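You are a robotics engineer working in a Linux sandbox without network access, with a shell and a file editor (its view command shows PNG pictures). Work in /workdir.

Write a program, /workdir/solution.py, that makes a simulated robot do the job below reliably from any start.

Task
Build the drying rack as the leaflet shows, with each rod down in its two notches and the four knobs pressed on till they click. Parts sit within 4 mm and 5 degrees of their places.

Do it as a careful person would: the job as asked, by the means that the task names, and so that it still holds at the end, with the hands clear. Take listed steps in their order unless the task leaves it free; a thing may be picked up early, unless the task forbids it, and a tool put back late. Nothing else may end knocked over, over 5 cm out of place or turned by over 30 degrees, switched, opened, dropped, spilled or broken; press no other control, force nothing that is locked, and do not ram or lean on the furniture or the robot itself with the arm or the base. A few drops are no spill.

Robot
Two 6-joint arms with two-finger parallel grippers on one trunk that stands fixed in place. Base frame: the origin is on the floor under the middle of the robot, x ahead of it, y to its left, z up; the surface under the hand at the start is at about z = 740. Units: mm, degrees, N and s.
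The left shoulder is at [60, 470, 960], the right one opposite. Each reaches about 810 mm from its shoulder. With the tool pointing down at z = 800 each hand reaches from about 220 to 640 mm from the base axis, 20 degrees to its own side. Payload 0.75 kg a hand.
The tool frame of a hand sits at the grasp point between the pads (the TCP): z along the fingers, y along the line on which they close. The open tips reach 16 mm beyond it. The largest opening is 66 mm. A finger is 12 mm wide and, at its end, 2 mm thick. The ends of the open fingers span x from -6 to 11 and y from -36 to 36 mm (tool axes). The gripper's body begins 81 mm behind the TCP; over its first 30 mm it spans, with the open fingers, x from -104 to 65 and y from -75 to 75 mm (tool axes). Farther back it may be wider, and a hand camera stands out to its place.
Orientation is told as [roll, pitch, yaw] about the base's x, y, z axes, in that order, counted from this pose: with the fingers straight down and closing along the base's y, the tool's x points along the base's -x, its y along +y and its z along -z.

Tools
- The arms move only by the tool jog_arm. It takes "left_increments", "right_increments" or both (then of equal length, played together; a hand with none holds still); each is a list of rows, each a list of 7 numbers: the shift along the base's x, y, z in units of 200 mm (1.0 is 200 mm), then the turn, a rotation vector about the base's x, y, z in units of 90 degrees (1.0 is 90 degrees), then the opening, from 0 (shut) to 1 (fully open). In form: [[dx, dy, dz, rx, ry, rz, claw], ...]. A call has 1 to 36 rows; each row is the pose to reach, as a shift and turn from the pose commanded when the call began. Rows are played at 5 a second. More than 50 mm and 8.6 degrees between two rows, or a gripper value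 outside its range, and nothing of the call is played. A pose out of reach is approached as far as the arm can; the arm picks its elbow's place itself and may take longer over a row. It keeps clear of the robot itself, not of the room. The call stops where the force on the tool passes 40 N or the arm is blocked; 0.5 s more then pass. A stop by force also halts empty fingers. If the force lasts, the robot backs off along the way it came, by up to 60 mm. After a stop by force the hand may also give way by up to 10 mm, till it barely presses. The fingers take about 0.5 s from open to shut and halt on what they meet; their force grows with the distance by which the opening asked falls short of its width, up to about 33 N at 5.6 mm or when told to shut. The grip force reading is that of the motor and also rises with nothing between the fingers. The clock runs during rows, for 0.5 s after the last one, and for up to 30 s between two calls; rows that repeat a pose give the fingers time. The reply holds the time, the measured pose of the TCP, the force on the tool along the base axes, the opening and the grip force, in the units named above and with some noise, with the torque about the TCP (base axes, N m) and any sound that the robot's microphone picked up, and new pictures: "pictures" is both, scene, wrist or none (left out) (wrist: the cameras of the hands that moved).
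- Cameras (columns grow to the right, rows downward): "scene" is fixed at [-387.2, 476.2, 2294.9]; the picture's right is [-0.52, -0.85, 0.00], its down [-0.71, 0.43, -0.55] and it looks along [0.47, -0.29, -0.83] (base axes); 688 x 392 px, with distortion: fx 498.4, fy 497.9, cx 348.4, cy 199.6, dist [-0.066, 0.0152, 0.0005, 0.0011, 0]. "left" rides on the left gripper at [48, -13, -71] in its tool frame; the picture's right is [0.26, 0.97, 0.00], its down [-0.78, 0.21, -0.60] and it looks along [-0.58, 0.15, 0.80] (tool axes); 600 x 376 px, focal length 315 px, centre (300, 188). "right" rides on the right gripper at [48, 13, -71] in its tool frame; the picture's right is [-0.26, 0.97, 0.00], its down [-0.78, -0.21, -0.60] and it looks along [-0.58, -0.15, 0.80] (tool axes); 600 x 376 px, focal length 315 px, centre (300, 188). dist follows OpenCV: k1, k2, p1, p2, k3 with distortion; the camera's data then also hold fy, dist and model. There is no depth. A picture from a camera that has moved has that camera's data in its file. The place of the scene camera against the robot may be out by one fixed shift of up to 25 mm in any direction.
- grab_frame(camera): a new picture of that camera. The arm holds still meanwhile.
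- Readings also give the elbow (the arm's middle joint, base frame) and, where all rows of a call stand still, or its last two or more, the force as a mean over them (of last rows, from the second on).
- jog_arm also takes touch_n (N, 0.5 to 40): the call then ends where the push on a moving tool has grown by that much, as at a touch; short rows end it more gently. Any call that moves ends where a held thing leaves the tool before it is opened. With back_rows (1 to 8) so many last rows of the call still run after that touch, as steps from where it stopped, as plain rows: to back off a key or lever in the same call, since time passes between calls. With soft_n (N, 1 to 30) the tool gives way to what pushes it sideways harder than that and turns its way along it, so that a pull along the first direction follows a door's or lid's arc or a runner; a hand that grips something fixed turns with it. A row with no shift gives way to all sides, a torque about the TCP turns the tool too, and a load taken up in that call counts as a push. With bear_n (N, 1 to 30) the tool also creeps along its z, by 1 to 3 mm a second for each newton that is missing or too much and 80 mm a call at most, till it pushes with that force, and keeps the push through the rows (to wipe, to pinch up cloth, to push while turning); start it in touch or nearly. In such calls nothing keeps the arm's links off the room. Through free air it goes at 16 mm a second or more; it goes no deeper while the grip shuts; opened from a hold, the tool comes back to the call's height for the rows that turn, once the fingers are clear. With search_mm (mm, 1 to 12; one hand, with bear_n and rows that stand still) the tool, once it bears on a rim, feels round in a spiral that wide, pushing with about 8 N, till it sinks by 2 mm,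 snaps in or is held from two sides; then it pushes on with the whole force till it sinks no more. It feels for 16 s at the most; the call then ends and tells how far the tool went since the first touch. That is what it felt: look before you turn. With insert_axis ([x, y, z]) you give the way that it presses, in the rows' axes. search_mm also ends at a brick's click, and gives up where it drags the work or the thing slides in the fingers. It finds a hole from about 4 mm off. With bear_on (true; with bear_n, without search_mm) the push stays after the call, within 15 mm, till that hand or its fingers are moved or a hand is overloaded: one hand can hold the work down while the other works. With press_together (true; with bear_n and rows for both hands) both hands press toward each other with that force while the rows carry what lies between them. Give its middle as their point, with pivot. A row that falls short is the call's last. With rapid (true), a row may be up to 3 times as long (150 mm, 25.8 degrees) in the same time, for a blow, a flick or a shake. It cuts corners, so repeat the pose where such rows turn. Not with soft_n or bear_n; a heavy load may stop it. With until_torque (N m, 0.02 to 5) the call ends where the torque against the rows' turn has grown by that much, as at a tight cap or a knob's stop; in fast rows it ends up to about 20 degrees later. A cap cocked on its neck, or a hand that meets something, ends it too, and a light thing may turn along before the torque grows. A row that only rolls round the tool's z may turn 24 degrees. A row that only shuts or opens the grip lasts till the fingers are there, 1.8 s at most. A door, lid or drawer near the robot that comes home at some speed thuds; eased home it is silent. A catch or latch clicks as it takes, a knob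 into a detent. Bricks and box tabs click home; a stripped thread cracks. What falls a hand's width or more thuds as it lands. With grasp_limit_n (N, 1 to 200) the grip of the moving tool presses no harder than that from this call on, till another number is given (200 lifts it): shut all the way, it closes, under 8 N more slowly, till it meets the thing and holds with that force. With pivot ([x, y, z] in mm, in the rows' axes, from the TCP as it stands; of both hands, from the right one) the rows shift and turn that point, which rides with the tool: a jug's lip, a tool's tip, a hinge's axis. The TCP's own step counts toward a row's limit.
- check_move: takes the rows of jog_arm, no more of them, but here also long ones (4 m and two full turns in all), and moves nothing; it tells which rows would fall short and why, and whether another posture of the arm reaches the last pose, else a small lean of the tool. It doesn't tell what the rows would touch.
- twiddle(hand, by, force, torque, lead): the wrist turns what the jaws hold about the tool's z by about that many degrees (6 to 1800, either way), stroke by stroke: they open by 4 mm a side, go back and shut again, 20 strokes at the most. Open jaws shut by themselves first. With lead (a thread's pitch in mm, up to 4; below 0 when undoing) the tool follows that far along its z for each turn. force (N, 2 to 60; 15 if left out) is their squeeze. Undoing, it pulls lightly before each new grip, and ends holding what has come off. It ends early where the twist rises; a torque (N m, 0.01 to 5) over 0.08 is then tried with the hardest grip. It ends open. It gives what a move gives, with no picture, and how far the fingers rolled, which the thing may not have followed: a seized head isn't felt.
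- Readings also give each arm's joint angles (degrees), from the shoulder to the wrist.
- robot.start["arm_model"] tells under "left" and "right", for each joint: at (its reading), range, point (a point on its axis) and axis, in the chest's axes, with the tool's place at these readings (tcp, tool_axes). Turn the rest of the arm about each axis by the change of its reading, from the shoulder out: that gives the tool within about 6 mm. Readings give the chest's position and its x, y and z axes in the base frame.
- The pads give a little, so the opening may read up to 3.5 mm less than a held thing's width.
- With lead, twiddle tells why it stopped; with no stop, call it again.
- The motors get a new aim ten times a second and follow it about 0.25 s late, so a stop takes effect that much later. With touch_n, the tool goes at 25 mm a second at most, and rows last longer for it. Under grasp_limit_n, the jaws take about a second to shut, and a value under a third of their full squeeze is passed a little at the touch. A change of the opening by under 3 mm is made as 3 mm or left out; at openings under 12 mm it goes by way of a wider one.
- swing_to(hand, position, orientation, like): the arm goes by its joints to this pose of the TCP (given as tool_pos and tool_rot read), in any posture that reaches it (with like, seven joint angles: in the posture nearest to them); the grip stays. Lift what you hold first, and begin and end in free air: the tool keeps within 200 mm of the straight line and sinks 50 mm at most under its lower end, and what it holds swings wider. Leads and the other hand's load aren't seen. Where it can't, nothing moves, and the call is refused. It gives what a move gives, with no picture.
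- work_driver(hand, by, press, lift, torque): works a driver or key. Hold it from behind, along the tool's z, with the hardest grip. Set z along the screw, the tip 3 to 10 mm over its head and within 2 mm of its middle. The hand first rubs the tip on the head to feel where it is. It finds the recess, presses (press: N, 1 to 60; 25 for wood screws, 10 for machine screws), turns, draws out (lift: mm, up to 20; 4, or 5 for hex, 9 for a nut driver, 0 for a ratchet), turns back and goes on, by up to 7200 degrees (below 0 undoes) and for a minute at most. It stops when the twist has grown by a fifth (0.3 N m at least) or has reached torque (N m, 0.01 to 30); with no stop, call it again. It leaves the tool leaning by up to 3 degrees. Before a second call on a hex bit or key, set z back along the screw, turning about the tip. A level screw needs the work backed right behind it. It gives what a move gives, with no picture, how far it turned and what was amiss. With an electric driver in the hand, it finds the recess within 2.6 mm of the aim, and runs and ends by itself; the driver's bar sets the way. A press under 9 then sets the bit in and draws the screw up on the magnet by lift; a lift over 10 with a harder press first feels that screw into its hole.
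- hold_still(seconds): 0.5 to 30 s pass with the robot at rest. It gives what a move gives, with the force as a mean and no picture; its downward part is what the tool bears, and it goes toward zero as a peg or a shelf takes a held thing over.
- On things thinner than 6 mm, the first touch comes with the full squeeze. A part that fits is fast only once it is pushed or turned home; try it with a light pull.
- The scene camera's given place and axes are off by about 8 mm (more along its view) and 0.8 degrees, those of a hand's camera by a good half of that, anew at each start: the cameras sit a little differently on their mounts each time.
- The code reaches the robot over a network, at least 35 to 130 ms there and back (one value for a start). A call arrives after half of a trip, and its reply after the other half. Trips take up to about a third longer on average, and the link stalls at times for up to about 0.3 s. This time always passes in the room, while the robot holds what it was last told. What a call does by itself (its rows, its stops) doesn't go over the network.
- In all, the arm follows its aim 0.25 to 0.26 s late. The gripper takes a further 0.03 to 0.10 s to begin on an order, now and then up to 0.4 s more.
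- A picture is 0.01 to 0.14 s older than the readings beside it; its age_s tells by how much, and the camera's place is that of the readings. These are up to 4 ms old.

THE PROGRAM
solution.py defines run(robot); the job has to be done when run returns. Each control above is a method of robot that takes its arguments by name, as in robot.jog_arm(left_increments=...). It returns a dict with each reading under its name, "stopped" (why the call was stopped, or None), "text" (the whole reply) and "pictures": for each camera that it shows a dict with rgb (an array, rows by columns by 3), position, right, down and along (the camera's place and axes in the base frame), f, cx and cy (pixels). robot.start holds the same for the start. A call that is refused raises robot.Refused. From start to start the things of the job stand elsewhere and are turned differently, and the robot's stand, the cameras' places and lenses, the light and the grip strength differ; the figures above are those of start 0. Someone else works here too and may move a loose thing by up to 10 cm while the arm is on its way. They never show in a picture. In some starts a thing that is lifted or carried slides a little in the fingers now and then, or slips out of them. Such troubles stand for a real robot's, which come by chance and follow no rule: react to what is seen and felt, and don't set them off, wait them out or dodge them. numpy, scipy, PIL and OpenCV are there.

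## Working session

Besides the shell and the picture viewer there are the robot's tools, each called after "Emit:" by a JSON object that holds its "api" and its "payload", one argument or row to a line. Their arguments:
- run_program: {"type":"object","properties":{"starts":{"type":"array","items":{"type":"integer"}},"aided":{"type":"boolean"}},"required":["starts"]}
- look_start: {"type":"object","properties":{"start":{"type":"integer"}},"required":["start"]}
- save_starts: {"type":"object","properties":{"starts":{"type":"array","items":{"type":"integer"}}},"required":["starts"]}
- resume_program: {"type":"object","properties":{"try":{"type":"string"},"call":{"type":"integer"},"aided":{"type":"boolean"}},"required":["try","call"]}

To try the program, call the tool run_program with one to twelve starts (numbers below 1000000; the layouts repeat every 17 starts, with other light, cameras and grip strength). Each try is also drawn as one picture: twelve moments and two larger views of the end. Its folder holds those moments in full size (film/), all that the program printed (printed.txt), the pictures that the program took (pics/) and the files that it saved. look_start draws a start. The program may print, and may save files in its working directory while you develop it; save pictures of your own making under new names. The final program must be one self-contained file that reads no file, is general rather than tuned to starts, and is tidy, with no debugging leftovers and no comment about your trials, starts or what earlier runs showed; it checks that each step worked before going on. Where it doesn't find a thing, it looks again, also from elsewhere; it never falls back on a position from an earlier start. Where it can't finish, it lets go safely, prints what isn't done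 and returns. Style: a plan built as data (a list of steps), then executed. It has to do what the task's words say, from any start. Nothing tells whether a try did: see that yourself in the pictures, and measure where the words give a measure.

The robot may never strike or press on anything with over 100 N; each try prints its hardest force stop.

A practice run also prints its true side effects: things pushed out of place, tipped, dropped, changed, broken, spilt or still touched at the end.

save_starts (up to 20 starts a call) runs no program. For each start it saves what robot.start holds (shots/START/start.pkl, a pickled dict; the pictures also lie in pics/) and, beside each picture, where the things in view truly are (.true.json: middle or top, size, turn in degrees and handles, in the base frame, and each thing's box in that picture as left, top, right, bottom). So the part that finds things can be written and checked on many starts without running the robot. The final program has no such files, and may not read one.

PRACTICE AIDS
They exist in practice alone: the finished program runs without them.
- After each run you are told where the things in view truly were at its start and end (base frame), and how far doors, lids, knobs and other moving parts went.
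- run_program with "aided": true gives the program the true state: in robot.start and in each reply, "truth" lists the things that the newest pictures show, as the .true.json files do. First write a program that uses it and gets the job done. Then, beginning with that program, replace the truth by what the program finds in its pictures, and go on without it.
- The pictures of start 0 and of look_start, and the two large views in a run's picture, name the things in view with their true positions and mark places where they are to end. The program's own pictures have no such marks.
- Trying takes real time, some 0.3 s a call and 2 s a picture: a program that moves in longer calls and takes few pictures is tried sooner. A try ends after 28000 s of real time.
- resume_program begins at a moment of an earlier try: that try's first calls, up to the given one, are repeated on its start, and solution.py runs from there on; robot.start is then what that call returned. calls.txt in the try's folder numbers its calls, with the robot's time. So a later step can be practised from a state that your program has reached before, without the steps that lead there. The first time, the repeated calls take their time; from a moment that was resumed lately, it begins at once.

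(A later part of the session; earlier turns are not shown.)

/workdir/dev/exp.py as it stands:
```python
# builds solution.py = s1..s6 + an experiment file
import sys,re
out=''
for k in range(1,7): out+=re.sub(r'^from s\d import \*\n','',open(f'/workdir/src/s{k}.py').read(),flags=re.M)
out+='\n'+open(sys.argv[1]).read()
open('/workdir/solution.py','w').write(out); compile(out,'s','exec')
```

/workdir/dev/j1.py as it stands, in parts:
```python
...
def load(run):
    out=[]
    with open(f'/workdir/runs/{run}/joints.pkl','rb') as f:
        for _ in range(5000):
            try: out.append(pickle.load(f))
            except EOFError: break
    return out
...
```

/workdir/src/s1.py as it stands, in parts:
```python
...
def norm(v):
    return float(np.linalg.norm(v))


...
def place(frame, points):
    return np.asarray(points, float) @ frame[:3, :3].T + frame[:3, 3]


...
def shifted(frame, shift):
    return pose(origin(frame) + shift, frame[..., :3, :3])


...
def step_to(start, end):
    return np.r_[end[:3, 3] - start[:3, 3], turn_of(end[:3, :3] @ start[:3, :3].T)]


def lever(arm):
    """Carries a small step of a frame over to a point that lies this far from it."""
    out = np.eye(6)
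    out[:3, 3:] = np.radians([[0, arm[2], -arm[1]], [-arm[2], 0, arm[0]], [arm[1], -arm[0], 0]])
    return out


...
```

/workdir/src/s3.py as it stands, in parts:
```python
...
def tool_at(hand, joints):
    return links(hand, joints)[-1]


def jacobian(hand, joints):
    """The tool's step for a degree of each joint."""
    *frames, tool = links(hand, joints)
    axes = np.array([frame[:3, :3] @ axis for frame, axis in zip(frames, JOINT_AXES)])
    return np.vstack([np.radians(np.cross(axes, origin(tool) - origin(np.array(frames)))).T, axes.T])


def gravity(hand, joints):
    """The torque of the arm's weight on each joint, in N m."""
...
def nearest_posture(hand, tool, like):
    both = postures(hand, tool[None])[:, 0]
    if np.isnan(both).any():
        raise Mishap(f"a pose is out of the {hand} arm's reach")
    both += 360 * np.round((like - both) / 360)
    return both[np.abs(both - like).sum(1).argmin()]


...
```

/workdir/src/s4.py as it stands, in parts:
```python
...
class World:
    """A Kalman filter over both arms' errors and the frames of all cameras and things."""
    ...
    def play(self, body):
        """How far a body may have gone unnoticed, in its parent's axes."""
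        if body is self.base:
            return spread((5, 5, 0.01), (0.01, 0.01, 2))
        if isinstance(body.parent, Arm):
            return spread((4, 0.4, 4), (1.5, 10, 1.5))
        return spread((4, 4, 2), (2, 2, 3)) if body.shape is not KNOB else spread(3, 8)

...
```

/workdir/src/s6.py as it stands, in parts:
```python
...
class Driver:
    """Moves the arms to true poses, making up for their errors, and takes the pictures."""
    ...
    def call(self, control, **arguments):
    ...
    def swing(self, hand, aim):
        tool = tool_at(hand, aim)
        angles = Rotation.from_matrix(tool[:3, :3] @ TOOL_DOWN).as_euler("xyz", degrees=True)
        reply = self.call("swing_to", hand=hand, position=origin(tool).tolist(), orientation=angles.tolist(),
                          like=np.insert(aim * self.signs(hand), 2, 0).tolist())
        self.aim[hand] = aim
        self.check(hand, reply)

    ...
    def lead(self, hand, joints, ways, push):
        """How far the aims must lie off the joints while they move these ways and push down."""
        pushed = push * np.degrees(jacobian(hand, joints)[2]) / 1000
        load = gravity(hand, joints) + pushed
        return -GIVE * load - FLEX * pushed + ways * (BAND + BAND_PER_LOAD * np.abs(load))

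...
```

```bash
cd /workdir; cat > dev/j2.py <<'E'
import sys,pickle,numpy as np
sys.path.insert(0,'/workdir/src'); from s6 import *
np.set_printoptions(suppress=True,precision=2,linewidth=220,floatmode='fixed',sign=' ')
for tag,a0,q0,aims,q1,g in pickle.load(open(sys.argv[1],'rb')):
    print(f'{tag:6}',f'{(aims[-1]-a0).sum():5.2f}','dq',q1-q0,'aim-q',aims[-1]+GIVE*g-q1)
print(BAND+BAND_PER_LOAD*abs(g))
E
python3 dev/j2.py runs/012_start0/log.pkl
```

```text
null    0.00 dq [-0.00  0.02 -0.05 -0.01 -0.05 -0.00] aim-q [-0.03  0.82 -0.38  0.23 -0.10 -0.13]
null    0.00 dq [ 0.00  0.02 -0.05 -0.00  0.03  0.00] aim-q [-0.03  0.80 -0.33  0.24 -0.13 -0.14]
null    0.00 dq [-0.01  0.00 -0.01 -0.02 -0.05 -0.01] aim-q [-0.02  0.80 -0.32  0.25 -0.07 -0.13]
null    0.00 dq [ 0.00  0.02 -0.03  0.00 -0.01  0.00] aim-q [-0.02  0.78 -0.29  0.25 -0.07 -0.13]
j0      0.25 dq [ 0.09  0.24 -0.29  0.03 -0.03  0.18] aim-q [ 0.13  0.55  0.00  0.23 -0.04 -0.31]
j0      0.25 dq [ 0.35 -0.01 -0.09 -0.03  0.05 -0.02] aim-q [ 0.03  0.56  0.09  0.25 -0.09 -0.29]
j0      0.25 dq [ 0.19  0.02 -0.01  0.01 -0.02  0.05] aim-q [ 0.09  0.54  0.10  0.25 -0.07 -0.34]
j0      0.25 dq [ 0.38 -0.02  0.04 -0.13  0.01  0.16] aim-q [-0.04  0.56  0.06  0.38 -0.08 -0.51]
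j0      0.25 dq [ 0.07  0.05 -0.12  0.32  0.16 -0.27] aim-q [ 0.14  0.50  0.18  0.06 -0.24 -0.24]
j0     -0.25 dq [ 0.01 -0.00  0.00 -0.11 -0.04  0.04] aim-q [-0.12  0.51  0.17  0.17 -0.20 -0.27]
j0     -0.25 dq [ 0.00  0.03 -0.05  0.00  0.03  0.00] aim-q [-0.37  0.48  0.23  0.17 -0.23 -0.28]
j0     -0.25 dq [-0.28 -0.02 -0.00 -0.02  0.05 -0.04] aim-q [-0.34  0.49  0.23  0.19 -0.28 -0.23]
j0     -0.25 dq [-0.44  0.02 -0.03  0.02  0.02 -0.13] aim-q [-0.15  0.47  0.26  0.17 -0.31 -0.10]
j0     -0.25 dq [-0.22  0.04 -0.06 -0.10 -0.01  0.03] aim-q [-0.18  0.43  0.32  0.27 -0.30 -0.13]
j0     -0.25 dq [-0.30  0.00 -0.04  0.00  0.01  0.00] aim-q [-0.13  0.43  0.36  0.27 -0.31 -0.13]
j0     -0.25 dq [-0.19 -0.03  0.08  0.00  0.00  0.00] aim-q [-0.19  0.46  0.27  0.27 -0.31 -0.13]
j0     -0.25 dq [-0.30  0.03 -0.03  0.00 -0.02  0.00] aim-q [-0.14  0.43  0.31  0.27 -0.30 -0.13]
j1      0.50 dq [-0.11  0.00  0.03  0.39 -0.16 -0.43] aim-q [-0.03  0.92  0.27 -0.12 -0.13  0.30]
j1      0.50 dq [-0.00  0.41  0.22 -0.05 -0.13  0.32] aim-q [-0.03  1.02  0.05 -0.07 -0.00 -0.02]
j1      0.50 dq [ 0.01  0.63  0.01 -0.02 -0.00 -0.03] aim-q [-0.03  0.89  0.04 -0.05 -0.00  0.01]
j1      0.50 dq [-0.02  0.48  0.08  0.02  0.17 -0.01] aim-q [-0.02  0.91 -0.04 -0.07 -0.17  0.03]
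j1      0.50 dq [ 0.01  0.52 -0.01 -0.12 -0.28 -0.04] aim-q [-0.03  0.90 -0.03  0.05  0.11  0.06]
j1     -0.50 dq [-0.00  0.01  0.02 -0.00  0.00 -0.00] aim-q [-0.02  0.39 -0.05  0.05  0.10  0.07]
j1     -0.50 dq [ 0.00  0.01 -0.01  0.00  0.10 -0.05] aim-q [-0.03 -0.12 -0.04  0.05 -0.00  0.12]
j1     -0.50 dq [-0.02 -0.03  0.03 -0.02  0.22 -0.08] aim-q [-0.01 -0.59 -0.07  0.07 -0.22  0.19]
j1     -0.50 dq [ 0.02 -0.12 -0.12 -0.01  0.11  0.03] aim-q [-0.03 -0.98  0.05  0.08 -0.33  0.16]
j1     -0.50 dq [-0.02 -0.77 -0.05  0.14  0.05  0.08] aim-q [-0.01 -0.71  0.11 -0.06 -0.38  0.08]
j1     -0.50 dq [-0.01 -0.24 -0.10 -0.32  0.06  0.07] aim-q [ 0.00 -0.97  0.21  0.26 -0.43  0.01]
j1     -0.50 dq [-0.01 -0.44 -0.04  0.18 -0.12 -0.08] aim-q [ 0.01 -1.04  0.25  0.08 -0.32  0.09]
j1     -0.50 dq [ 0.05 -0.46 -0.06  0.21  0.06 -0.09] aim-q [-0.03 -1.08  0.31 -0.14 -0.37  0.18]
j2      0.25 dq [-0.02 -0.12  0.00  0.04 -0.12 -0.14] aim-q [-0.01 -0.96  0.56 -0.17 -0.25  0.31]
j2      0.25 dq [-0.01 -0.09  0.34 -0.15 -0.24  0.42] aim-q [-0.00 -0.87  0.47 -0.02 -0.01 -0.10]
j2      0.25 dq [-0.01 -0.09  0.23 -0.00  0.22 -0.03] aim-q [ 0.01 -0.78  0.49 -0.02 -0.23 -0.07]
j2      0.25 dq [ 0.03 -0.09  0.59 -0.03 -0.43  0.05] aim-q [-0.01 -0.69  0.15  0.02  0.19 -0.12]
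j2      0.25 dq [-0.01 -0.04  0.10  0.05  0.33 -0.04] aim-q [-0.00 -0.66  0.30 -0.03 -0.14 -0.07]
j2     -0.25 dq [ 0.00 -0.02 -0.01 -0.10  0.03  0.04] aim-q [-0.01 -0.63  0.06  0.06 -0.16 -0.12]
j2     -0.25 dq [ 0.01 -0.04  0.01 -0.01 -0.05  0.00] aim-q [-0.01 -0.60 -0.20  0.08 -0.12 -0.12]
j2     -0.25 dq [ 0.00 -0.02 -0.37 -0.01  0.00 -0.01] aim-q [-0.02 -0.57 -0.08  0.09 -0.12 -0.11]
j2     -0.25 dq [ 0.00 -0.02 -0.07  0.00  0.03  0.01] aim-q [-0.02 -0.56 -0.27  0.09 -0.15 -0.12]
j2     -0.25 dq [-0.02  0.00 -0.61  0.05  0.09 -0.07] aim-q [-0.00 -0.56  0.09  0.04 -0.23 -0.04]
j2     -0.25 dq [-0.01 -0.02  0.04  0.02 -0.32  0.01] aim-q [ 0.00 -0.54 -0.20  0.02  0.09 -0.05]
j2     -0.25 dq [ 0.02 -0.03 -0.31  0.01  0.06  0.00] aim-q [-0.02 -0.50 -0.14  0.01  0.04 -0.05]
j2     -0.25 dq [-0.02  0.02 -0.25 -0.01  0.10 -0.00] aim-q [ 0.00 -0.52 -0.14  0.03 -0.07 -0.05]
j4      0.25 dq [-0.01 -0.04 -0.01 -0.03 -0.01 -0.07] aim-q [ 0.01 -0.48 -0.13  0.05  0.20  0.02]
j4      0.25 dq [ 0.00 -0.04  0.05 -0.01 -0.03  0.01] aim-q [ 0.01 -0.44 -0.18  0.06  0.48  0.01]
j4      0.25 dq [ 0.01 -0.02 -0.15 -0.02  0.53  0.12] aim-q [ 0.00 -0.42 -0.03  0.09  0.20 -0.10]
j4      0.25 dq [ 0.02 -0.04  0.03 -0.01 -0.05  0.00] aim-q [-0.01 -0.39 -0.05  0.10  0.50 -0.11]
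j4      0.25 dq [ 0.02  0.01 -0.08  0.01  0.55  0.02] aim-q [-0.03 -0.40  0.03  0.09  0.20 -0.12]
j4     -0.25 dq [ 0.01 -0.03 -0.00 -0.01 -0.03  0.00] aim-q [-0.04 -0.37  0.03  0.10 -0.01 -0.12]
j4     -0.25 dq [-0.01 -0.02 -0.03 -0.04  0.02  0.01] aim-q [-0.03 -0.36  0.06  0.14 -0.29 -0.14]
j4     -0.25 dq [-0.01 -0.03 -0.28  0.00  0.01 -0.02] aim-q [-0.02 -0.32  0.34  0.14 -0.55 -0.12]
j4     -0.25 dq [-0.01  0.03 -0.01  0.00 -0.39  0.00] aim-q [-0.01 -0.35  0.35  0.14 -0.41 -0.12]
j4     -0.25 dq [-0.02 -0.00 -0.03 -0.03 -0.24 -0.02] aim-q [ 0.01 -0.35  0.38  0.17 -0.41 -0.10]
j4     -0.25 dq [-0.00  0.00 -0.03 -0.02 -0.05 -0.01] aim-q [ 0.01 -0.35  0.41  0.18 -0.62 -0.09]
j4     -0.25 dq [ 0.02 -0.04  0.21  0.04 -0.86 -0.09] aim-q [-0.01 -0.31  0.20  0.14 -0.01  0.00]
j4     -0.25 dq [ 0.01 -0.00 -0.01  0.00  0.00  0.01] aim-q [-0.01 -0.31  0.21  0.14 -0.26 -0.00]
back3   0.00 dq [ 0.04  0.54  0.54  0.25 -0.11  0.03] aim-q [-0.06 -0.85 -0.33 -0.12 -0.15 -0.04]
back3   0.00 dq [-0.12  0.06 -0.40 -0.04  0.02 -0.01] aim-q [ 0.07 -0.91  0.06 -0.08 -0.17 -0.03]
back3   0.00 dq [-0.14 -0.02  0.50  0.26 -0.18 -0.39] aim-q [ 0.20 -0.89 -0.44 -0.34  0.01  0.36]
back3   0.00 dq [ 0.17 -0.38  0.15  0.03  0.25  0.09] aim-q [ 0.03 -0.52 -0.59 -0.36 -0.24  0.27]
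back3   0.00 dq [ 0.24 -0.06 -0.29 -0.42  0.32  0.71] aim-q [-0.21 -0.45 -0.30  0.06 -0.56 -0.44]
back8   0.00 dq [-0.10  0.23  0.05  0.13 -0.17 -0.45] aim-q [-0.11 -0.69 -0.35 -0.07 -0.39  0.01]
back8   0.00 dq [ 0.13  0.20 -0.30 -0.15 -0.02  0.37] aim-q [-0.24 -0.88 -0.05  0.08 -0.37 -0.35]
back8   0.00 dq [-0.17 -0.03 -0.08  0.27  0.07 -0.38] aim-q [-0.08 -0.86  0.03 -0.18 -0.43  0.02]
back8   0.00 dq [ 0.03 -0.32  0.51 -0.06 -0.24  0.12] aim-q [-0.10 -0.54 -0.48 -0.13 -0.19 -0.10]
back8   0.00 dq [ 0.16  0.18 -0.02 -0.12 -0.15  0.20] aim-q [-0.26 -0.71 -0.46 -0.01 -0.04 -0.30]
shake   0.00 dq [-0.31 -0.72 -0.99  0.03  0.54 -0.51] aim-q [ 0.05  0.01  0.54 -0.04 -0.58  0.22]
shake   0.00 dq [ 0.01  0.01  0.28 -0.07 -0.19  0.02] aim-q [ 0.04 -0.01  0.26  0.04 -0.38  0.20]
shake   0.00 dq [ 0.10  0.02  0.11 -0.05 -0.43  0.13] aim-q [-0.06 -0.02  0.15  0.09  0.04  0.07]
shake   0.00 dq [ 0.02 -0.01 -0.08  0.04  0.04 -0.07] aim-q [-0.09 -0.01  0.23  0.05 -0.00  0.14]
shake   0.00 dq [-0.27 -0.10 -0.11 -0.02  0.28 -0.13] aim-q [ 0.19  0.09  0.34  0.07 -0.28  0.27]
shake   0.00 dq [ 0.11 -0.00  0.48 -0.11 -0.21  0.37] aim-q [ 0.08  0.09 -0.14  0.18 -0.07 -0.10]
null    0.00 dq [ 0.01 -0.03 -0.00 -0.01 -0.03 -0.00] aim-q [ 0.07  0.12 -0.14  0.20 -0.03 -0.10]
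null    0.00 dq [ 0.03 -0.01 -0.05  0.00  0.04  0.02] aim-q [ 0.04  0.12 -0.09  0.19 -0.08 -0.12]
null    0.00 dq [-0.01 -0.01 -0.02 -0.00  0.01 -0.00] aim-q [ 0.04  0.13 -0.07  0.19 -0.09 -0.12]
hold    0.00 dq [-0.01 -0.02 -0.01  0.05  0.01 -0.02] aim-q [ 0.05  0.15 -0.06  0.14 -0.10 -0.10]
hold    0.00 dq [ 0.01 -0.06  0.03 -0.02 -0.03 -0.00] aim-q [ 0.05  0.21 -0.09  0.16 -0.07 -0.10]
hold    0.00 dq [-0.00 -0.02 -0.01 -0.00  0.02  0.00] aim-q [ 0.05  0.23 -0.08  0.16 -0.08 -0.10]
[ 0.15  0.77  0.47  0.15  0.20  0.15]
```

```bash
cd /workdir; cat > dev/e10.py <<'E'
import pickle
def run(robot):
    w=World(); d=Driver(robot,w,None); h='right'; arm=w.arms[h]; log=[]
    d.swing('left',REST); d.swing(h,REST)
    q=np.array([35.,25,85,10,55,10]); d.swing(h,q)
    def raw(tag,steps,**k):
        q0=arm.joints.copy(); r=d.call('jog_arm',pictures='none',right_increments=[[*(np.array(s)/[200,200,200,90,90,90]).tolist(),1] for s in steps],**k)
        log.append((tag,q0,arm.joints.copy(),r['time_s'],r['stopped']))
    e=np.eye(6)
    for size in (.02,.1,.4,1.):
        for k in range(8): raw(f'y{size}',[e[1]*size*(-1)**k])
    for size in (.02,.3):
        for k in range(8): raw(f'Y{size}',[e[1]*size*(-1)**k*(i+1)/8 for i in range(8)])
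    for k in range(8): raw('out1',[e[1]*1,e[1]*0])
    for k in range(8): raw('out5',[e[1]*5,e[1]*0])
    for k in range(8): raw('rz.1',[e[5]*.1*(-1)**k])
    for k in range(14): raw('dn1',[-e[2]*1])
    for k in range(8): raw('dn3',[-e[2]*3])
    for k in range(8): raw('dn3slow',[-e[2]*.5*(i+1) for i in range(6)])
    for k in range(8): raw('dn3touch',[-e[2]*3],touch_n=20)
    pickle.dump(log,open('log.pkl','wb'))
E
python3 dev/exp.py dev/e10.py; cat > dev/j3.py <<'E'
import sys,pickle,numpy as np
sys.path.insert(0,'/workdir/src'); from s6 import *
np.set_printoptions(suppress=True,precision=2,linewidth=220,floatmode='fixed',sign=' ')
t0=0
for tag,q0,q1,t,st in pickle.load(open(sys.argv[1],'rb')):
    print(f'{tag:8} {t-t0:.1f}','dq',q1-q0,'dx',step_to(tool_at('right',q0),tool_at('right',q1)),st or ''); t0=t
E
```

```text
(no output)
```

Emit:
{"api": "run_program", "payload": {
  "starts": [0]
}}

```text
start 0: the program ran to its end; ended at 129 s after 113 calls; force stops 0; side effects: none; picture: runs/013_start0/film.png
truly, at the start (base frame, mm): rack base middle [397.0, -33.0, 760.0], turned -90.0 degrees; rack post middle [355.0, 349.0, 756.0], turned -90.0 degrees; rack post middle [355.0, 299.0, 756.0], turned -90.0 degrees; rack post middle [355.0, 249.0, 756.0], turned -90.0 degrees; rack post middle [355.0, 199.0, 756.0], turned -90.0 degrees; notched rail middle [485.0, 275.0, 758.0], turned 0.0 degrees; notched rail middle [533.0, 275.0, 758.0], turned 0.0 degrees; drying rod middle [425.0, -238.0, 754.0], turned -90.0 degrees; drying rod middle [425.0, -282.0, 754.0], turned -90.0 degrees; drying rod middle [425.0, -326.0, 754.0], turned -90.0 degrees; drying rod middle [425.0, -370.0, 754.0], turned -90.0 degrees; drying rod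 middle [425.0, -414.0, 754.0], turned -90.0 degrees; post knob middle [627.0, 367.0, 750.0], turned -128.0 degrees; post knob middle [613.0, 278.0, 751.0], turned -77.0 degrees; post knob middle [744.0, 233.0, 750.0], turned -59.0 degrees; post knob middle [641.0, 217.0, 750.0], turned 175.0 degrees
truly, at the end (base frame, mm): rack base middle [397.0, -33.0, 760.0], turned -90.0 degrees; rack post middle [355.0, 349.0, 756.0], turned -90.0 degrees; rack post middle [355.0, 299.0, 756.0], turned -90.0 degrees; rack post middle [355.0, 249.0, 756.0], turned -90.0 degrees; rack post middle [355.0, 199.0, 756.0], turned -90.0 degrees; notched rail middle [485.0, 275.0, 758.0], turned 0.0 degrees; notched rail middle [533.0, 275.0, 758.0], turned 0.0 degrees; drying rod middle [425.0, -238.0, 754.0], turned -90.0 degrees; drying rod middle [425.0, -282.0, 754.0], turned -90.0 degrees; drying rod middle [425.0, -326.0, 754.0], turned -90.0 degrees; drying rod middle [425.0, -370.0, 754.0], turned -90.0 degrees; drying rod middle [425.0, -414.0, 754.0], turned -90.0 degrees; post knob middle [627.0, 367.0, 750.0], turned -128.0 degrees; post knob middle [613.0, 278.0, 751.0], turned -77.0 degrees; post knob middle [744.0, 233.0, 750.0], turned -59.0 degrees; post knob middle [641.0, 217.0, 750.0], turned 175.0 degrees
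```

```bash
cd /workdir; python3 dev/j3.py runs/013_start0/log.pkl
```

```text
y0.02    6.1 dq [ 0.01  0.01 -0.04 -0.01 -0.05 -0.00] dx [ 0.30  0.20  0.20  0.03 -0.08  0.00] 
y0.02    0.8 dq [-0.00  0.02 -0.04 -0.00 -0.00  0.00] dx [ 0.19  0.10  0.10  0.02 -0.02 -0.00] 
y0.02    0.8 dq [-0.01  0.03 -0.05 -0.00  0.02 -0.00] dx [ 0.20  0.00  0.00 -0.00 -0.00 -0.00] 
y0.02    0.8 dq [ 0.00 -0.02  0.02 -0.02 -0.05 -0.01] dx [ 0.11  0.00  0.10  0.01 -0.05  0.01] 
y0.02    0.8 dq [ 0.00  0.02 -0.03  0.00 -0.01  0.00] dx [ 0.10  0.10 -0.00  0.01 -0.01 -0.00] 
y0.02    0.9 dq [ 0.00  0.01 -0.03  0.00  0.00  0.00] dx [ 0.10  0.10  0.10  0.01 -0.01 -0.00] 
y0.02    0.8 dq [ 0.00  0.03 -0.05 -0.00  0.02  0.00] dx [ 0.10  0.10  0.00 -0.00  0.00  0.00] 
y0.02    0.8 dq [-0.01  0.01 -0.01 -0.00 -0.00 -0.00] dx [ 0.10 -0.00 -0.00  0.00 -0.01 -0.00] 
y0.1     0.8 dq [ 0.03  0.01 -0.01 -0.02 -0.03  0.06] dx [ 0.00  0.20 -0.01  0.01 -0.02 -0.03] 
y0.1     0.8 dq [-0.01  0.00  0.00  0.06 -0.02  0.03] dx [ 0.00  0.10  0.00  0.06  0.03 -0.07] 
y0.1     0.9 dq [ 0.01 -0.01  0.00 -0.01 -0.05 -0.00] dx [ 0.10  0.10  0.10  0.02 -0.05  0.01] 
y0.1     0.9 dq [-0.01  0.02 -0.04 -0.00  0.03 -0.00] dx [ 0.10  0.00  0.00 -0.01  0.01  0.00] 
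y0.1     0.8 dq [ 0.00  0.01 -0.03  0.00  0.00  0.00] dx [ 0.10  0.10  0.10  0.01 -0.01 -0.00] 
y0.1     0.8 dq [ 0.00  0.02 -0.03  0.00 -0.01  0.00] dx [ 0.10  0.10 -0.00  0.01 -0.01 -0.00] 
y0.1     0.8 dq [-0.01  0.01 -0.01 -0.00 -0.00 -0.00] dx [ 0.10 -0.00 -0.00  0.00 -0.01 -0.00] 
y0.1     0.8 dq [ 0.00  0.00  0.00  0.00  0.00  0.00] dx [ 0.00  0.00  0.00  0.00  0.00  0.00] 
y0.4     0.8 dq [-0.02 -0.02 -0.04 -0.01  0.05 -0.00] dx [ 0.11 -0.09  0.30 -0.00 -0.00 -0.00] 
y0.4     0.8 dq [ 0.00  0.00  0.00  0.00  0.00  0.00] dx [ 0.00  0.00  0.00  0.00  0.00  0.00] 
y0.4     0.8 dq [-0.01  0.01 -0.01 -0.00 -0.00 -0.00] dx [ 0.10 -0.00 -0.00  0.00 -0.01 -0.00] 
y0.4     0.8 dq [ 0.01  0.01 -0.02  0.00  0.01  0.00] dx [ 0.00  0.10 -0.01  0.00  0.00  0.00] 
y0.4     0.9 dq [-0.01  0.00  0.01 -0.00 -0.00 -0.01] dx [ 0.00 -0.10 -0.10 -0.01  0.01 -0.00] 
y0.4     0.8 dq [ 0.00  0.00  0.00  0.00  0.00  0.00] dx [ 0.00  0.00  0.00  0.00  0.00  0.00] 
y0.4     0.8 dq [ 0.00  0.01  0.00  0.00 -0.01 -0.00] dx [ 0.00  0.00 -0.10 -0.00  0.00  0.00] 
y0.4     0.8 dq [ 0.00  0.00  0.00  0.00  0.00  0.00] dx [ 0.00  0.00  0.00  0.00  0.00  0.00] 
y1.0     0.8 dq [ 0.00  0.01  0.01 -0.01 -0.02  0.10] dx [ 0.00  0.00 -0.10  0.00  0.02 -0.09] 
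y1.0     0.9 dq [ 0.01  0.01 -0.01  0.00 -0.00  0.01] dx [-0.00  0.10  0.00  0.01 -0.00  0.00] 
y1.0     0.8 dq [-0.01  0.01 -0.01 -0.00 -0.00 -0.00] dx [ 0.10 -0.00 -0.00  0.00 -0.01 -0.00] 
y1.0     0.8 dq [ 0.01  0.01 -0.01  0.00 -0.00  0.01] dx [-0.00  0.10 -0.00  0.01 -0.00  0.00] 
y1.0     0.8 dq [ 0.00 -0.00 -0.07 -0.02 -0.01  0.00] dx [ 0.30  0.20  0.40  0.03 -0.07  0.01] 
y1.0     0.8 dq [ 0.01  0.03 -0.00  0.00 -0.02  0.00] dx [-0.00  0.10 -0.20 -0.00  0.00  0.00] 
y1.0     0.8 dq [ 0.00  0.15 -0.13  0.02  0.04  0.01] dx [ 0.30  0.30 -0.61 -0.02  0.06 -0.00] 
y1.0     0.8 dq [-0.01  0.01 -0.01 -0.00 -0.00 -0.00] dx [ 0.10 -0.00 -0.00  0.00 -0.01 -0.00] 
Y0.02    2.3 dq [ 0.01  0.01 -0.01 -0.02 -0.03 -0.00] dx [ 0.11  0.11  0.01  0.00 -0.04  0.01] 
Y0.02    2.2 dq [ 0.00  0.02 -0.03  0.00 -0.01  0.00] dx [ 0.10  0.10 -0.00  0.01 -0.01 -0.00] 
Y0.02    2.2 dq [ 0.01  0.02 -0.02 -0.01 -0.01  0.01] dx [ 0.09  0.10 -0.00  0.00 -0.02  0.00] 
Y0.02    2.2 dq [-0.01  0.04 -0.03  0.02  0.04  0.00] dx [-0.01 -0.00 -0.20 -0.01  0.05 -0.01] 
Y0.02    2.2 dq [-0.00  0.02 -0.01  0.00  0.01 -0.00] dx [ 0.00  0.00 -0.10 -0.01  0.01  0.00] 
Y0.02    2.2 dq [-0.00  0.01  0.00  0.01 -0.01 -0.01] dx [ 0.00 -0.00 -0.10  0.00  0.01 -0.00] 
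Y0.02    2.3 dq [ 0.00  0.01  0.00  0.00 -0.01 -0.00] dx [ 0.00  0.00 -0.10 -0.00  0.00  0.00] 
Y0.02    2.2 dq [-0.01  0.01  0.02 -0.00 -0.01 -0.01] dx [ 0.00 -0.10 -0.20 -0.01  0.01 -0.00] 
Y0.3     2.2 dq [-0.01  0.00  0.01 -0.00 -0.00 -0.01] dx [ 0.00 -0.10 -0.10 -0.01  0.01 -0.00] 
Y0.3     2.2 dq [ 0.01  0.01  0.02 -0.01 -0.01  0.01] dx [-0.10  0.01 -0.20 -0.02  0.01  0.00] 
Y0.3     2.2 dq [ 0.01  0.01  0.02  0.02  0.01  0.01] dx [-0.21 -0.01 -0.20 -0.01  0.05 -0.01] 
Y0.3     2.2 dq [-0.02  0.00  0.03  0.05 -0.01 -0.03] dx [-0.09 -0.10 -0.20  0.02  0.04 -0.00] 
Y0.3     2.3 dq [ 0.01  0.00  0.02  0.00 -0.01  0.00] dx [-0.10  0.00 -0.10 -0.01  0.01  0.00] 
Y0.3     2.2 dq [ 0.00 -0.02  0.05 -0.01 -0.03  0.00] dx [-0.11 -0.10 -0.10 -0.01 -0.01 -0.00] 
Y0.3     2.2 dq [ 0.00 -0.01  0.05  0.00 -0.01 -0.00] dx [-0.19 -0.10 -0.20 -0.02  0.03  0.00] 
Y0.3     2.2 dq [-0.01  0.03 -0.03  0.02  0.04  0.00] dx [-0.01 -0.00 -0.10 -0.01  0.04 -0.01] 
out1     1.0 dq [ 0.00 -0.00  0.03  0.00 -0.05 -0.00] dx [ 0.00  0.00 -0.10  0.01 -0.02 -0.00] 
out1     1.0 dq [-0.00 -0.02  0.03 -0.00  0.01 -0.00] dx [-0.10 -0.10  0.00 -0.01  0.01  0.00] 
out1     1.0 dq [ 0.00  0.00  0.00  0.00  0.00  0.00] dx [ 0.00  0.00  0.00  0.00  0.00  0.00] 
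out1     1.1 dq [ 0.00  0.00  0.00  0.00  0.00  0.00] dx [ 0.00  0.00  0.00  0.00  0.00  0.00] 
out1     1.0 dq [ 0.00  0.00  0.00  0.00  0.00  0.00] dx [ 0.00  0.00  0.00  0.00  0.00  0.00] 
out1     1.0 dq [ 0.01  0.01 -0.01  0.00 -0.00  0.01] dx [-0.00  0.10 -0.00  0.01 -0.00  0.00] 
out1     1.0 dq [-0.01  0.01 -0.05 -0.00  0.05 -0.00] dx [ 0.10 -0.00  0.10 -0.01  0.01  0.00] 
out1     1.0 dq [ 0.01 -0.00 -0.01  0.00  0.00  0.01] dx [-0.00  0.10  0.10  0.01 -0.01  0.00] 
out5     1.1 dq [ 0.11 -0.00 -0.01 -0.03 -0.01  0.21] dx [-0.50  0.80  0.10  0.02  0.02 -0.09] 
out5     1.0 dq [-0.06 -0.00 -0.14  0.00  0.00 -0.18] dx [ 0.91  0.00  0.80  0.06 -0.16  0.12] 
out5     1.0 dq [-0.01 -0.01 -0.09  0.04 -0.00 -0.02] dx [ 0.40  0.30  0.60  0.08 -0.07  0.00] 
out5     1.0 dq [ 0.01  0.02  0.00 -0.02 -0.01  0.04] dx [-0.00  0.00 -0.20 -0.02  0.01 -0.03] 
out5     1.0 dq [-0.01  0.01  0.00  0.02  0.04  0.06] dx [-0.10 -0.10 -0.10 -0.00  0.07 -0.07] 
out5     1.0 dq [ 0.01  0.03  0.08 -0.03  0.01 -0.14] dx [-0.41 -0.30 -0.80 -0.11  0.05  0.16] 
out5     1.1 dq [ 0.10 -0.01 -0.05  0.01 -0.02  0.29] dx [-0.30  0.90  0.40  0.09  0.02 -0.19] 
out5     1.0 dq [-0.09 -0.01 -0.05 -0.08 -0.03 -0.21] dx [ 0.91 -0.60  0.40 -0.03 -0.17  0.14] 
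rz.1     0.8 dq [-0.03  0.01 -0.01  0.05  0.05 -0.03] dx [-0.01 -0.20 -0.10  0.00  0.07 -0.02] 
rz.1     0.8 dq [ 0.00  0.01  0.00  0.00 -0.01 -0.00] dx [-0.00 -0.00 -0.10 -0.00  0.00  0.00] 
rz.1     0.8 dq [ 0.01  0.00  0.02  0.00 -0.01  0.00] dx [-0.10  0.00 -0.10 -0.01  0.01  0.00] 
rz.1     0.8 dq [-0.01 -0.02  0.03  0.00 -0.03 -0.01] dx [-0.01 -0.10 -0.00  0.00 -0.01 -0.01] 
rz.1     0.9 dq [ 0.01  0.00  0.02  0.00 -0.01  0.00] dx [-0.10  0.00 -0.10 -0.01  0.01  0.00] 
rz.1     0.8 dq [-0.01 -0.01  0.01 -0.00  0.00 -0.01] dx [ 0.00 -0.10  0.00 -0.01  0.00 -0.00] 
rz.1     0.8 dq [ 0.00  0.01  0.00  0.00 -0.01 -0.00] dx [ 0.00  0.00 -0.10 -0.00  0.00  0.00] 
rz.1     0.8 dq [-0.01  0.00 -0.00 -0.00  0.00 -0.01] dx [ 0.10 -0.10 -0.00 -0.00 -0.00 -0.01] 
dn1      0.8 dq [-0.01  0.01  0.05  0.02  0.00 -0.01] dx [-0.21 -0.20 -0.40 -0.03  0.06 -0.01] 
dn1      0.8 dq [-0.01 -0.01  0.36  0.01 -0.31  0.02] dx [-0.59 -0.59 -1.70 -0.03  0.04 -0.08] 
dn1      0.9 dq [ 0.01 -0.02  0.07  0.00 -0.07 -0.00] dx [-0.10 -0.00 -0.10  0.02 -0.02 -0.00] 
dn1      0.8 dq [-0.01  0.02 -0.01 -0.00 -0.01 -0.00] dx [ 0.10 -0.00 -0.10 -0.00 -0.00 -0.00] 
dn1      0.8 dq [ 0.01 -0.01  0.04 -0.03 -0.20 -0.01] dx [ 0.41  0.20  0.00  0.06 -0.16  0.00] 
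dn1      0.8 dq [-0.01  0.04 -0.05  0.00 -0.06 -0.00] dx [ 0.39  0.19 -0.00  0.04 -0.06 -0.01] 
dn1      0.9 dq [-0.01  0.03  0.30  0.02 -0.45 -0.20] dx [ 0.01 -0.19 -1.60  0.03 -0.15  0.11] 
dn1      0.8 dq [ 0.00  0.02  0.05 -0.00 -0.21  0.05] dx [ 0.39  0.19 -0.30  0.07 -0.11 -0.07] 
dn1      0.9 dq [ 0.01  0.01  0.02  0.00 -0.01  0.00] dx [-0.10  0.00 -0.20 -0.01  0.02  0.00] 
dn1      0.8 dq [ 0.01  0.01  0.13  0.01 -0.11 -0.01] dx [-0.30 -0.10 -0.70 -0.02  0.02 -0.00] 
dn1      0.8 dq [ 0.01 -0.03  0.26  0.02 -0.14 -0.01] dx [-0.79 -0.39 -1.10 -0.04  0.08 -0.01] 
dn1      0.8 dq [ 0.00  0.14  0.06 -0.01 -0.30 -0.03] dx [ 0.50  0.20 -1.40  0.03 -0.10 -0.02] 
dn1      0.8 dq [-0.03  0.04  0.17  0.08 -0.21 -0.20] dx [-0.11 -0.20 -1.10  0.02 -0.02  0.10] 
dn1      0.9 dq [ 0.01  0.20  0.03  0.02 -0.11 -0.01] dx [-0.10  0.10 -1.90 -0.06  0.11 -0.00] 
dn3      0.8 dq [ 0.00  0.05  0.18  0.07 -0.37 -0.19] dx [ 0.09  0.19 -1.20  0.08 -0.12  0.10] 
dn3      0.8 dq [-0.02  0.13  0.25  0.00 -0.42  0.01] dx [ 0.11 -0.29 -2.20 -0.00 -0.05 -0.09] 
dn3      0.8 dq [-0.00  0.33  0.07  0.04 -0.36  0.02] dx [ 0.39  0.19 -3.00 -0.01  0.04 -0.10] 
dn3      0.8 dq [ 0.01  0.27  0.33  0.15 -0.58 -0.24] dx [-0.30  0.11 -3.70  0.03  0.02  0.09] 
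dn3      0.8 dq [-0.00  0.37  0.03  0.06 -0.41  0.00] dx [ 0.60  0.40 -3.10  0.02  0.01 -0.09] 
dn3      0.8 dq [ 0.00  0.42  0.17  0.08 -0.54 -0.12] dx [ 0.20  0.20 -4.20 -0.02  0.03 -0.00] 
dn3      0.9 dq [ 0.00  0.06  0.36  0.05 -0.44 -0.03] dx [-0.50 -0.41 -2.20  0.01 -0.01 -0.06] 
dn3      0.8 dq [-0.00  0.27  0.00  0.06 -0.27 -0.15] dx [ 0.40  0.30 -2.20  0.00 -0.01  0.07] 
dn3slow  1.8 dq [-0.01  0.19  0.41  0.11 -0.59 -0.18] dx [-0.50 -0.40 -3.50  0.00  0.00  0.01] 
dn3slow  1.8 dq [ 0.03  0.43  0.19  0.04 -0.45 -0.14] dx [-0.30 -0.00 -4.49 -0.12  0.10  0.07] 
dn3slow  1.8 dq [-0.00  0.27  0.25  0.12 -0.35 -0.05] dx [-0.69 -0.30 -3.50 -0.05  0.19 -0.07] 
dn3slow  1.8 dq [-0.01  0.28 -0.03  0.01 -0.27 -0.03] dx [ 0.60  0.20 -2.10 -0.01 -0.03 -0.03] 
dn3slow  1.9 dq [-0.01  0.09  0.33  0.16 -0.70 -0.22] dx [ 0.20  0.20 -2.00  0.19 -0.23  0.02] 
dn3slow  1.8 dq [ 0.01  0.32  0.18  0.07 -0.50 -0.14] dx [-0.00  0.09 -3.40 -0.01 -0.02  0.03] 
dn3slow  1.8 dq [-0.01  0.30  0.14  0.07 -0.39 -0.17] dx [-0.01 -0.10 -3.09 -0.03  0.01  0.06] 
dn3slow  1.8 dq [-0.01  0.22  0.16  0.11 -0.36 -0.16] dx [-0.09 -0.09 -2.51  0.01  0.02  0.03] 
dn3touch 0.8 dq [ 0.03  0.13  0.16  0.09 -0.35 -0.08] dx [-0.21  0.29 -1.70  0.06 -0.04  0.01] 
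dn3touch 0.9 dq [-0.03  0.32  0.28  0.10 -0.61 -0.20] dx [ 0.01 -0.39 -3.80 -0.00 -0.04  0.01] 
dn3touch 0.8 dq [ 0.00  0.36  0.02  0.11 -0.27 -0.20] dx [-0.00  0.20 -3.00 -0.03  0.07  0.09] 
dn3touch 0.8 dq [-0.04  0.35  0.07  0.09 -0.41 -0.14] dx [ 0.40 -0.11 -3.10  0.00 -0.01 -0.02] 
dn3touch 0.8 dq [ 0.02  0.30  0.13  0.09 -0.40 -0.10] dx [-0.19  0.10 -3.00 -0.00  0.02  0.00] 
dn3touch 0.8 dq [-0.01  0.26  0.13  0.03 -0.50 -0.10] dx [ 0.39 -0.00 -2.60  0.02 -0.13 -0.01] 
dn3touch 0.9 dq [-0.00  0.24  0.13  0.10 -0.33 -0.05] dx [-0.19 -0.10 -2.50  0.01  0.05 -0.06] 
dn3touch 0.8 dq [-0.02  0.37  0.03  0.10 -0.36 -0.12] dx [ 0.28 -0.01 -3.10 -0.00  0.02 -0.02] 
```

```bash
cd /workdir; cat > dev/e11.py <<'E'
import pickle,os
SUBSETS=np.array(list(itertools.product((0,1),repeat=6)),float)
def run(robot):
    w=World(); d=Driver(robot,w,None); h='right'; arm=w.arms[h]; log=[]; arm.errors[:]=0
    rnd=np.random.RandomState(int.from_bytes(os.urandom(3),'big'))
    d.swing('left',REST); d.swing(h,REST)
    P=[(np.array([35.,15,95,10,55,10]),(0,0,10)),(np.array([45.,35,65,0,50,3]),(0,0,10)),(np.array([38.,25,118,7,-58,-3]),(-90,0,10)),(np.array([10.,0,115,0,60,20]),(0,0,10))]
    def step(v,goal,point,st):
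        T=tool_at(h,arm.joints); miss=step_to(T,goal); q=arm.joints.copy(); a=d.aim[h].copy()
        J=jacobian(h,q); g=gravity(h,q); band=BAND+BAND_PER_LOAD*np.abs(g); lead=a+GIVE*g-q
        if v=='cart':
            d.play(h,[a+np.linalg.solve(J,miss*[1,1,1,0,0,0])]); return
        if v=='cart6':
            d.play(h,[a+np.linalg.solve(J,miss)]); return
        kind,gain,rows=v
        if kind=='all':
            dq=np.linalg.solve(J,miss); dq*=np.abs(dq)>.04
        else:
            W=np.diag([1,1,.35,1,1,.6])@lever(T[:3,:3]@np.array(point,float)); A=(W@J)[None]*SUBSETS[:,None]; b=W@miss
            dqs=np.linalg.pinv(A)@b
            sc=np.where(dqs*lead<.4*band*np.abs(dqs),.17,.11)
            cost=((np.einsum('nij,nj->ni',A,dqs)-b)**2).sum(1)+((A*sc[:,None])**2).sum((1,2))
            dq=dqs[cost.argmin()]*SUBSETS[cost.argmin()]
        s=np.sign(dq); same=s*lead>.4*band
        new=np.where(same,s*band+gain*(lead-s*band),s*band); new=np.where(s==0,lead,new)
        aim=q+dq+new-GIVE*g
        d.play(h,list(np.linspace(a,aim,rows+1)[1:])+[aim])
    V=['cart','cart6',('all',0,1),('all',.5,1),('all',.5,3),('sub',0,1),('sub',.5,1),('sub',1,1),('sub',.5,3)]
    for k in range(36):
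        v=V[k%9]; p=(k//9)%4; q,point=P[p]; q=q+rnd.randn(6)*2; goal=tool_at(h,q)
        top=nearest_posture(h,shifted(goal,Z*30+np.r_[rnd.randn(2)*3,0]),q); d.swing(h,top+d.lead(h,top,0,0)); res=[]
        for ht in (16,9,4,0,0,0,0):
            g=shifted(goal,Z*ht); step(v,g,point,None); T=tool_at(h,arm.joints)
            res.append(np.r_[place(g,point)-place(T,point),step_to(T,g)[3:]])
        log.append((v,p,np.array(res)))
    pickle.dump(log,open('log.pkl','wb'))
E
python3 dev/exp.py dev/e11.py; cat > dev/j4.py <<'E'
import sys,pickle,glob,numpy as np
np.set_printoptions(suppress=True,precision=2,linewidth=220,floatmode='fixed',sign=' ')
L=sum([pickle.load(open(f,'rb')) for f in glob.glob(sys.argv[1]+'_*/log.pkl')],[])
for v in dict.fromkeys(l[0] for l in L):
    R=np.array([l[2] for l in L if l[0]==v]); lat=np.linalg.norm(R[...,:2],axis=-1)
    print(f'{str(v):18}',len(R),'lat rms',np.sqrt((lat**2).mean(0)),'z',np.sqrt((R[...,2]**2).mean(0))[[3,6]],'rot',np.sqrt((R[...,3:]**2).sum(-1).mean(0))[[3,6]],'best',np.sqrt((lat[:,3:].min(1)**2).mean()).round(2))
for p in range(4):
    R=np.array([l[2] for l in L if l[1]==p]); print(p,np.sqrt((np.linalg.norm(R[...,:2],axis=-1)**2).mean(0)))
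E
```

```text
(no output)
```

Emit:
{"api": "run_program", "payload": {
  "starts": [0,17,34,51]
}}

```text
start 0: the program crashed; ended at 156 s after 147 calls; force stops 0; side effects: none; picture: runs/014_start0/film.png
truly, at the start (base frame, mm): rack base middle [397.0, -33.0, 760.0], turned -90.0 degrees; rack post middle [355.0, 349.0, 756.0], turned -90.0 degrees; rack post middle [355.0, 299.0, 756.0], turned -90.0 degrees; rack post middle [355.0, 249.0, 756.0], turned -90.0 degrees; rack post middle [355.0, 199.0, 756.0], turned -90.0 degrees; notched rail middle [485.0, 275.0, 758.0], turned 0.0 degrees; notched rail middle [533.0, 275.0, 758.0], turned 0.0 degrees; drying rod middle [425.0, -238.0, 754.0], turned -90.0 degrees; drying rod middle [425.0, -282.0, 754.0], turned -90.0 degrees; drying rod middle [425.0, -326.0, 754.0], turned -90.0 degrees; drying rod middle [425.0, -370.0, 754.0], turned -90.0 degrees; drying rod middle [425.0, -414.0, 754.0], turned -90.0 degrees; post knob middle [627.0, 367.0, 750.0], turned -128.0 degrees; post knob middle [613.0, 278.0, 751.0], turned -77.0 degrees; post knob middle [744.0, 233.0, 750.0], turned -59.0 degrees; post knob middle [641.0, 217.0, 750.0], turned 175.0 degrees
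truly, at the end (base frame, mm): rack base middle [397.0, -33.0, 760.0], turned -90.0 degrees; rack post middle [355.0, 349.0, 756.0], turned -90.0 degrees; rack post middle [355.0, 299.0, 756.0], turned -90.0 degrees; rack post middle [355.0, 249.0, 756.0], turned -90.0 degrees; rack post middle [355.0, 199.0, 756.0], turned -90.0 degrees; notched rail middle [485.0, 275.0, 758.0], turned 0.0 degrees; notched rail middle [533.0, 275.0, 758.0], turned 0.0 degrees; drying rod middle [425.0, -238.0, 754.0], turned -90.0 degrees; drying rod middle [425.0, -282.0, 754.0], turned -90.0 degrees; drying rod middle [425.0, -326.0, 754.0], turned -90.0 degrees; drying rod middle [425.0, -370.0, 754.0], turned -90.0 degrees; drying rod middle [425.0, -414.0, 754.0], turned -90.0 degrees; post knob middle [627.0, 367.0, 750.0], turned -128.0 degrees; post knob middle [613.0, 278.0, 751.0], turned -77.0 degrees; post knob middle [744.0, 233.0, 750.0], turned -59.0 degrees; post knob middle [641.0, 217.0, 750.0], turned 175.0 degrees
Traceback (most recent call last):
  File "solution.py", line 1526, in run
    top=nearest_posture(h,shifted(goal,Z*30+np.r_[rnd.randn(2)*3,0]),q); d.swing(h,top+d.lead(h,top,0,0)); res=[]
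                                                                         ~~~~~~~^^^^^^^^^^^^^^^^^^^^^^^^^
  File "solution.py", line 1386, in swing
    reply = self.call("swing_to", hand=hand, position=origin(tool).tolist(), orientation=angles.tolist(),
  File "solution.py", line 1353, in call
    raise Mishap(f"{control} was refused: {refusal}") from None
<run_path>.Mishap: swing_to was refused: it found no way there; nothing moved

start 17: the program crashed; ended at 153 s after 147 calls; force stops 0; side effects: none; picture: runs/014_start17/film.png
truly, at the start (base frame, mm): rack base middle [397.0, -33.0, 760.0], turned -90.0 degrees; rack post middle [355.0, 349.0, 756.0], turned -90.0 degrees; rack post middle [355.0, 299.0, 756.0], turned -90.0 degrees; rack post middle [355.0, 249.0, 756.0], turned -90.0 degrees; rack post middle [355.0, 199.0, 756.0], turned -90.0 degrees; notched rail middle [485.0, 275.0, 758.0], turned 0.0 degrees; notched rail middle [533.0, 275.0, 758.0], turned 0.0 degrees; drying rod middle [425.0, -238.0, 754.0], turned -90.0 degrees; drying rod middle [425.0, -282.0, 754.0], turned -90.0 degrees; drying rod middle [425.0, -326.0, 754.0], turned -90.0 degrees; drying rod middle [425.0, -370.0, 754.0], turned -90.0 degrees; drying rod middle [425.0, -414.0, 754.0], turned -90.0 degrees; post knob middle [627.0, 367.0, 750.0], turned -128.0 degrees; post knob middle [613.0, 278.0, 751.0], turned -77.0 degrees; post knob middle [744.0, 233.0, 750.0], turned -59.0 degrees; post knob middle [641.0, 216.0, 750.0], turned 175.0 degrees
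truly, at the end (base frame, mm): rack base middle [397.0, -33.0, 760.0], turned -90.0 degrees; rack post middle [355.0, 349.0, 756.0], turned -90.0 degrees; rack post middle [355.0, 299.0, 756.0], turned -90.0 degrees; rack post middle [355.0, 249.0, 756.0], turned -90.0 degrees; rack post middle [355.0, 199.0, 756.0], turned -90.0 degrees; notched rail middle [485.0, 275.0, 758.0], turned 0.0 degrees; notched rail middle [533.0, 275.0, 758.0], turned 0.0 degrees; drying rod middle [425.0, -238.0, 754.0], turned -90.0 degrees; drying rod middle [425.0, -282.0, 754.0], turned -90.0 degrees; drying rod middle [425.0, -326.0, 754.0], turned -90.0 degrees; drying rod middle [425.0, -370.0, 754.0], turned -90.0 degrees; drying rod middle [425.0, -414.0, 754.0], turned -90.0 degrees; post knob middle [627.0, 367.0, 750.0], turned -128.0 degrees; post knob middle [613.0, 278.0, 751.0], turned -77.0 degrees; post knob middle [744.0, 233.0, 750.0], turned -59.0 degrees; post knob middle [641.0, 216.0, 750.0], turned 175.0 degrees
Traceback (most recent call last):
  File "solution.py", line 1526, in run
    top=nearest_posture(h,shifted(goal,Z*30+np.r_[rnd.randn(2)*3,0]),q); d.swing(h,top+d.lead(h,top,0,0)); res=[]
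                                                                         ~~~~~~~^^^^^^^^^^^^^^^^^^^^^^^^^
  File "solution.py", line 1386, in swing
    reply = self.call("swing_to", hand=hand, position=origin(tool).tolist(), orientation=angles.tolist(),
  File "solution.py", line 1353, in call
    raise Mishap(f"{control} was refused: {refusal}") from None
<run_path>.Mishap: swing_to was refused: it found no way there; nothing moved

start 34: the program crashed; ended at 157 s after 147 calls; force stops 0; side effects: none; picture: runs/014_start34/film.png
truly, at the start (base frame, mm): rack base middle [397.0, -33.0, 760.0], turned -90.0 degrees; rack post middle [355.0, 349.0, 756.0], turned -90.0 degrees; rack post middle [355.0, 299.0, 756.0], turned -90.0 degrees; rack post middle [355.0, 249.0, 756.0], turned -90.0 degrees; rack post middle [355.0, 199.0, 756.0], turned -90.0 degrees; notched rail middle [485.0, 275.0, 758.0], turned 0.0 degrees; notched rail middle [533.0, 275.0, 758.0], turned 0.0 degrees; drying rod middle [425.0, -238.0, 754.0], turned -90.0 degrees; drying rod middle [425.0, -282.0, 754.0], turned -90.0 degrees; drying rod middle [425.0, -326.0, 754.0], turned -90.0 degrees; drying rod middle [425.0, -370.0, 754.0], turned -90.0 degrees; drying rod middle [425.0, -414.0, 754.0], turned -90.0 degrees; post knob middle [627.0, 367.0, 750.0], turned -128.0 degrees; post knob middle [613.0, 278.0, 751.0], turned -77.0 degrees; post knob middle [744.0, 233.0, 750.0], turned -59.0 degrees; post knob middle [641.0, 217.0, 750.0], turned 175.0 degrees
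truly, at the end (base frame, mm): rack base middle [397.0, -33.0, 760.0], turned -90.0 degrees; rack post middle [355.0, 349.0, 756.0], turned -90.0 degrees; rack post middle [355.0, 299.0, 756.0], turned -90.0 degrees; rack post middle [355.0, 249.0, 756.0], turned -90.0 degrees; rack post middle [355.0, 199.0, 756.0], turned -90.0 degrees; notched rail middle [485.0, 275.0, 758.0], turned 0.0 degrees; notched rail middle [533.0, 275.0, 758.0], turned 0.0 degrees; drying rod middle [425.0, -238.0, 754.0], turned -90.0 degrees; drying rod middle [425.0, -282.0, 754.0], turned -90.0 degrees; drying rod middle [425.0, -326.0, 754.0], turned -90.0 degrees; drying rod middle [425.0, -370.0, 754.0], turned -90.0 degrees; drying rod middle [425.0, -414.0, 754.0], turned -90.0 degrees; post knob middle [627.0, 367.0, 750.0], turned -128.0 degrees; post knob middle [613.0, 278.0, 751.0], turned -77.0 degrees; post knob middle [744.0, 233.0, 750.0], turned -59.0 degrees; post knob middle [641.0, 217.0, 750.0], turned 175.0 degrees
Traceback (most recent call last):
  File "solution.py", line 1526, in run
    top=nearest_posture(h,shifted(goal,Z*30+np.r_[rnd.randn(2)*3,0]),q); d.swing(h,top+d.lead(h,top,0,0)); res=[]
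                                                                         ~~~~~~~^^^^^^^^^^^^^^^^^^^^^^^^^
  File "solution.py", line 1386, in swing
    reply = self.call("swing_to", hand=hand, position=origin(tool).tolist(), orientation=angles.tolist(),
  File "solution.py", line 1353, in call
    raise Mishap(f"{control} was refused: {refusal}") from None
<run_path>.Mishap: swing_to was refused: it found no way there; nothing moved

start 51: the program ran to its end; ended at 302 s after 290 calls; force stops 0; side effects: none; picture: runs/014_start51/film.png
truly, at the start (base frame, mm): rack base middle [397.0, -33.0, 760.0], turned -90.0 degrees; rack post middle [355.0, 349.0, 756.0], turned -90.0 degrees; rack post middle [355.0, 299.0, 756.0], turned -90.0 degrees; rack post middle [355.0, 249.0, 756.0], turned -90.0 degrees; rack post middle [355.0, 199.0, 756.0], turned -90.0 degrees; notched rail middle [485.0, 275.0, 758.0], turned 0.0 degrees; notched rail middle [533.0, 275.0, 758.0], turned 0.0 degrees; drying rod middle [425.0, -238.0, 754.0], turned -90.0 degrees; drying rod middle [425.0, -282.0, 754.0], turned -90.0 degrees; drying rod middle [425.0, -326.0, 754.0], turned -90.0 degrees; drying rod middle [425.0, -370.0, 754.0], turned -90.0 degrees; drying rod middle [425.0, -414.0, 754.0], turned -90.0 degrees; post knob middle [627.0, 367.0, 750.0], turned -128.0 degrees; post knob middle [613.0, 278.0, 751.0], turned -77.0 degrees; post knob middle [744.0, 233.0, 750.0], turned -59.0 degrees; post knob middle [641.0, 217.0, 750.0], turned 175.0 degrees
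truly, at the end (base frame, mm): rack base middle [397.0, -33.0, 760.0], turned -90.0 degrees; rack post middle [355.0, 349.0, 756.0], turned -90.0 degrees; rack post middle [355.0, 299.0, 756.0], turned -90.0 degrees; rack post middle [355.0, 249.0, 756.0], turned -90.0 degrees; rack post middle [355.0, 199.0, 756.0], turned -90.0 degrees; notched rail middle [485.0, 275.0, 758.0], turned 0.0 degrees; notched rail middle [533.0, 275.0, 758.0], turned 0.0 degrees; drying rod middle [425.0, -238.0, 754.0], turned -90.0 degrees; drying rod middle [425.0, -282.0, 754.0], turned -90.0 degrees; drying rod middle [425.0, -326.0, 754.0], turned -90.0 degrees; drying rod middle [425.0, -370.0, 754.0], turned -90.0 degrees; drying rod middle [425.0, -414.0, 754.0], turned -90.0 degrees; post knob middle [627.0, 367.0, 750.0], turned -128.0 degrees; post knob middle [613.0, 278.0, 751.0], turned -77.0 degrees; post knob middle [744.0, 233.0, 750.0], turned -59.0 degrees; post knob middle [641.0, 217.0, 750.0], turned 175.0 degrees
```

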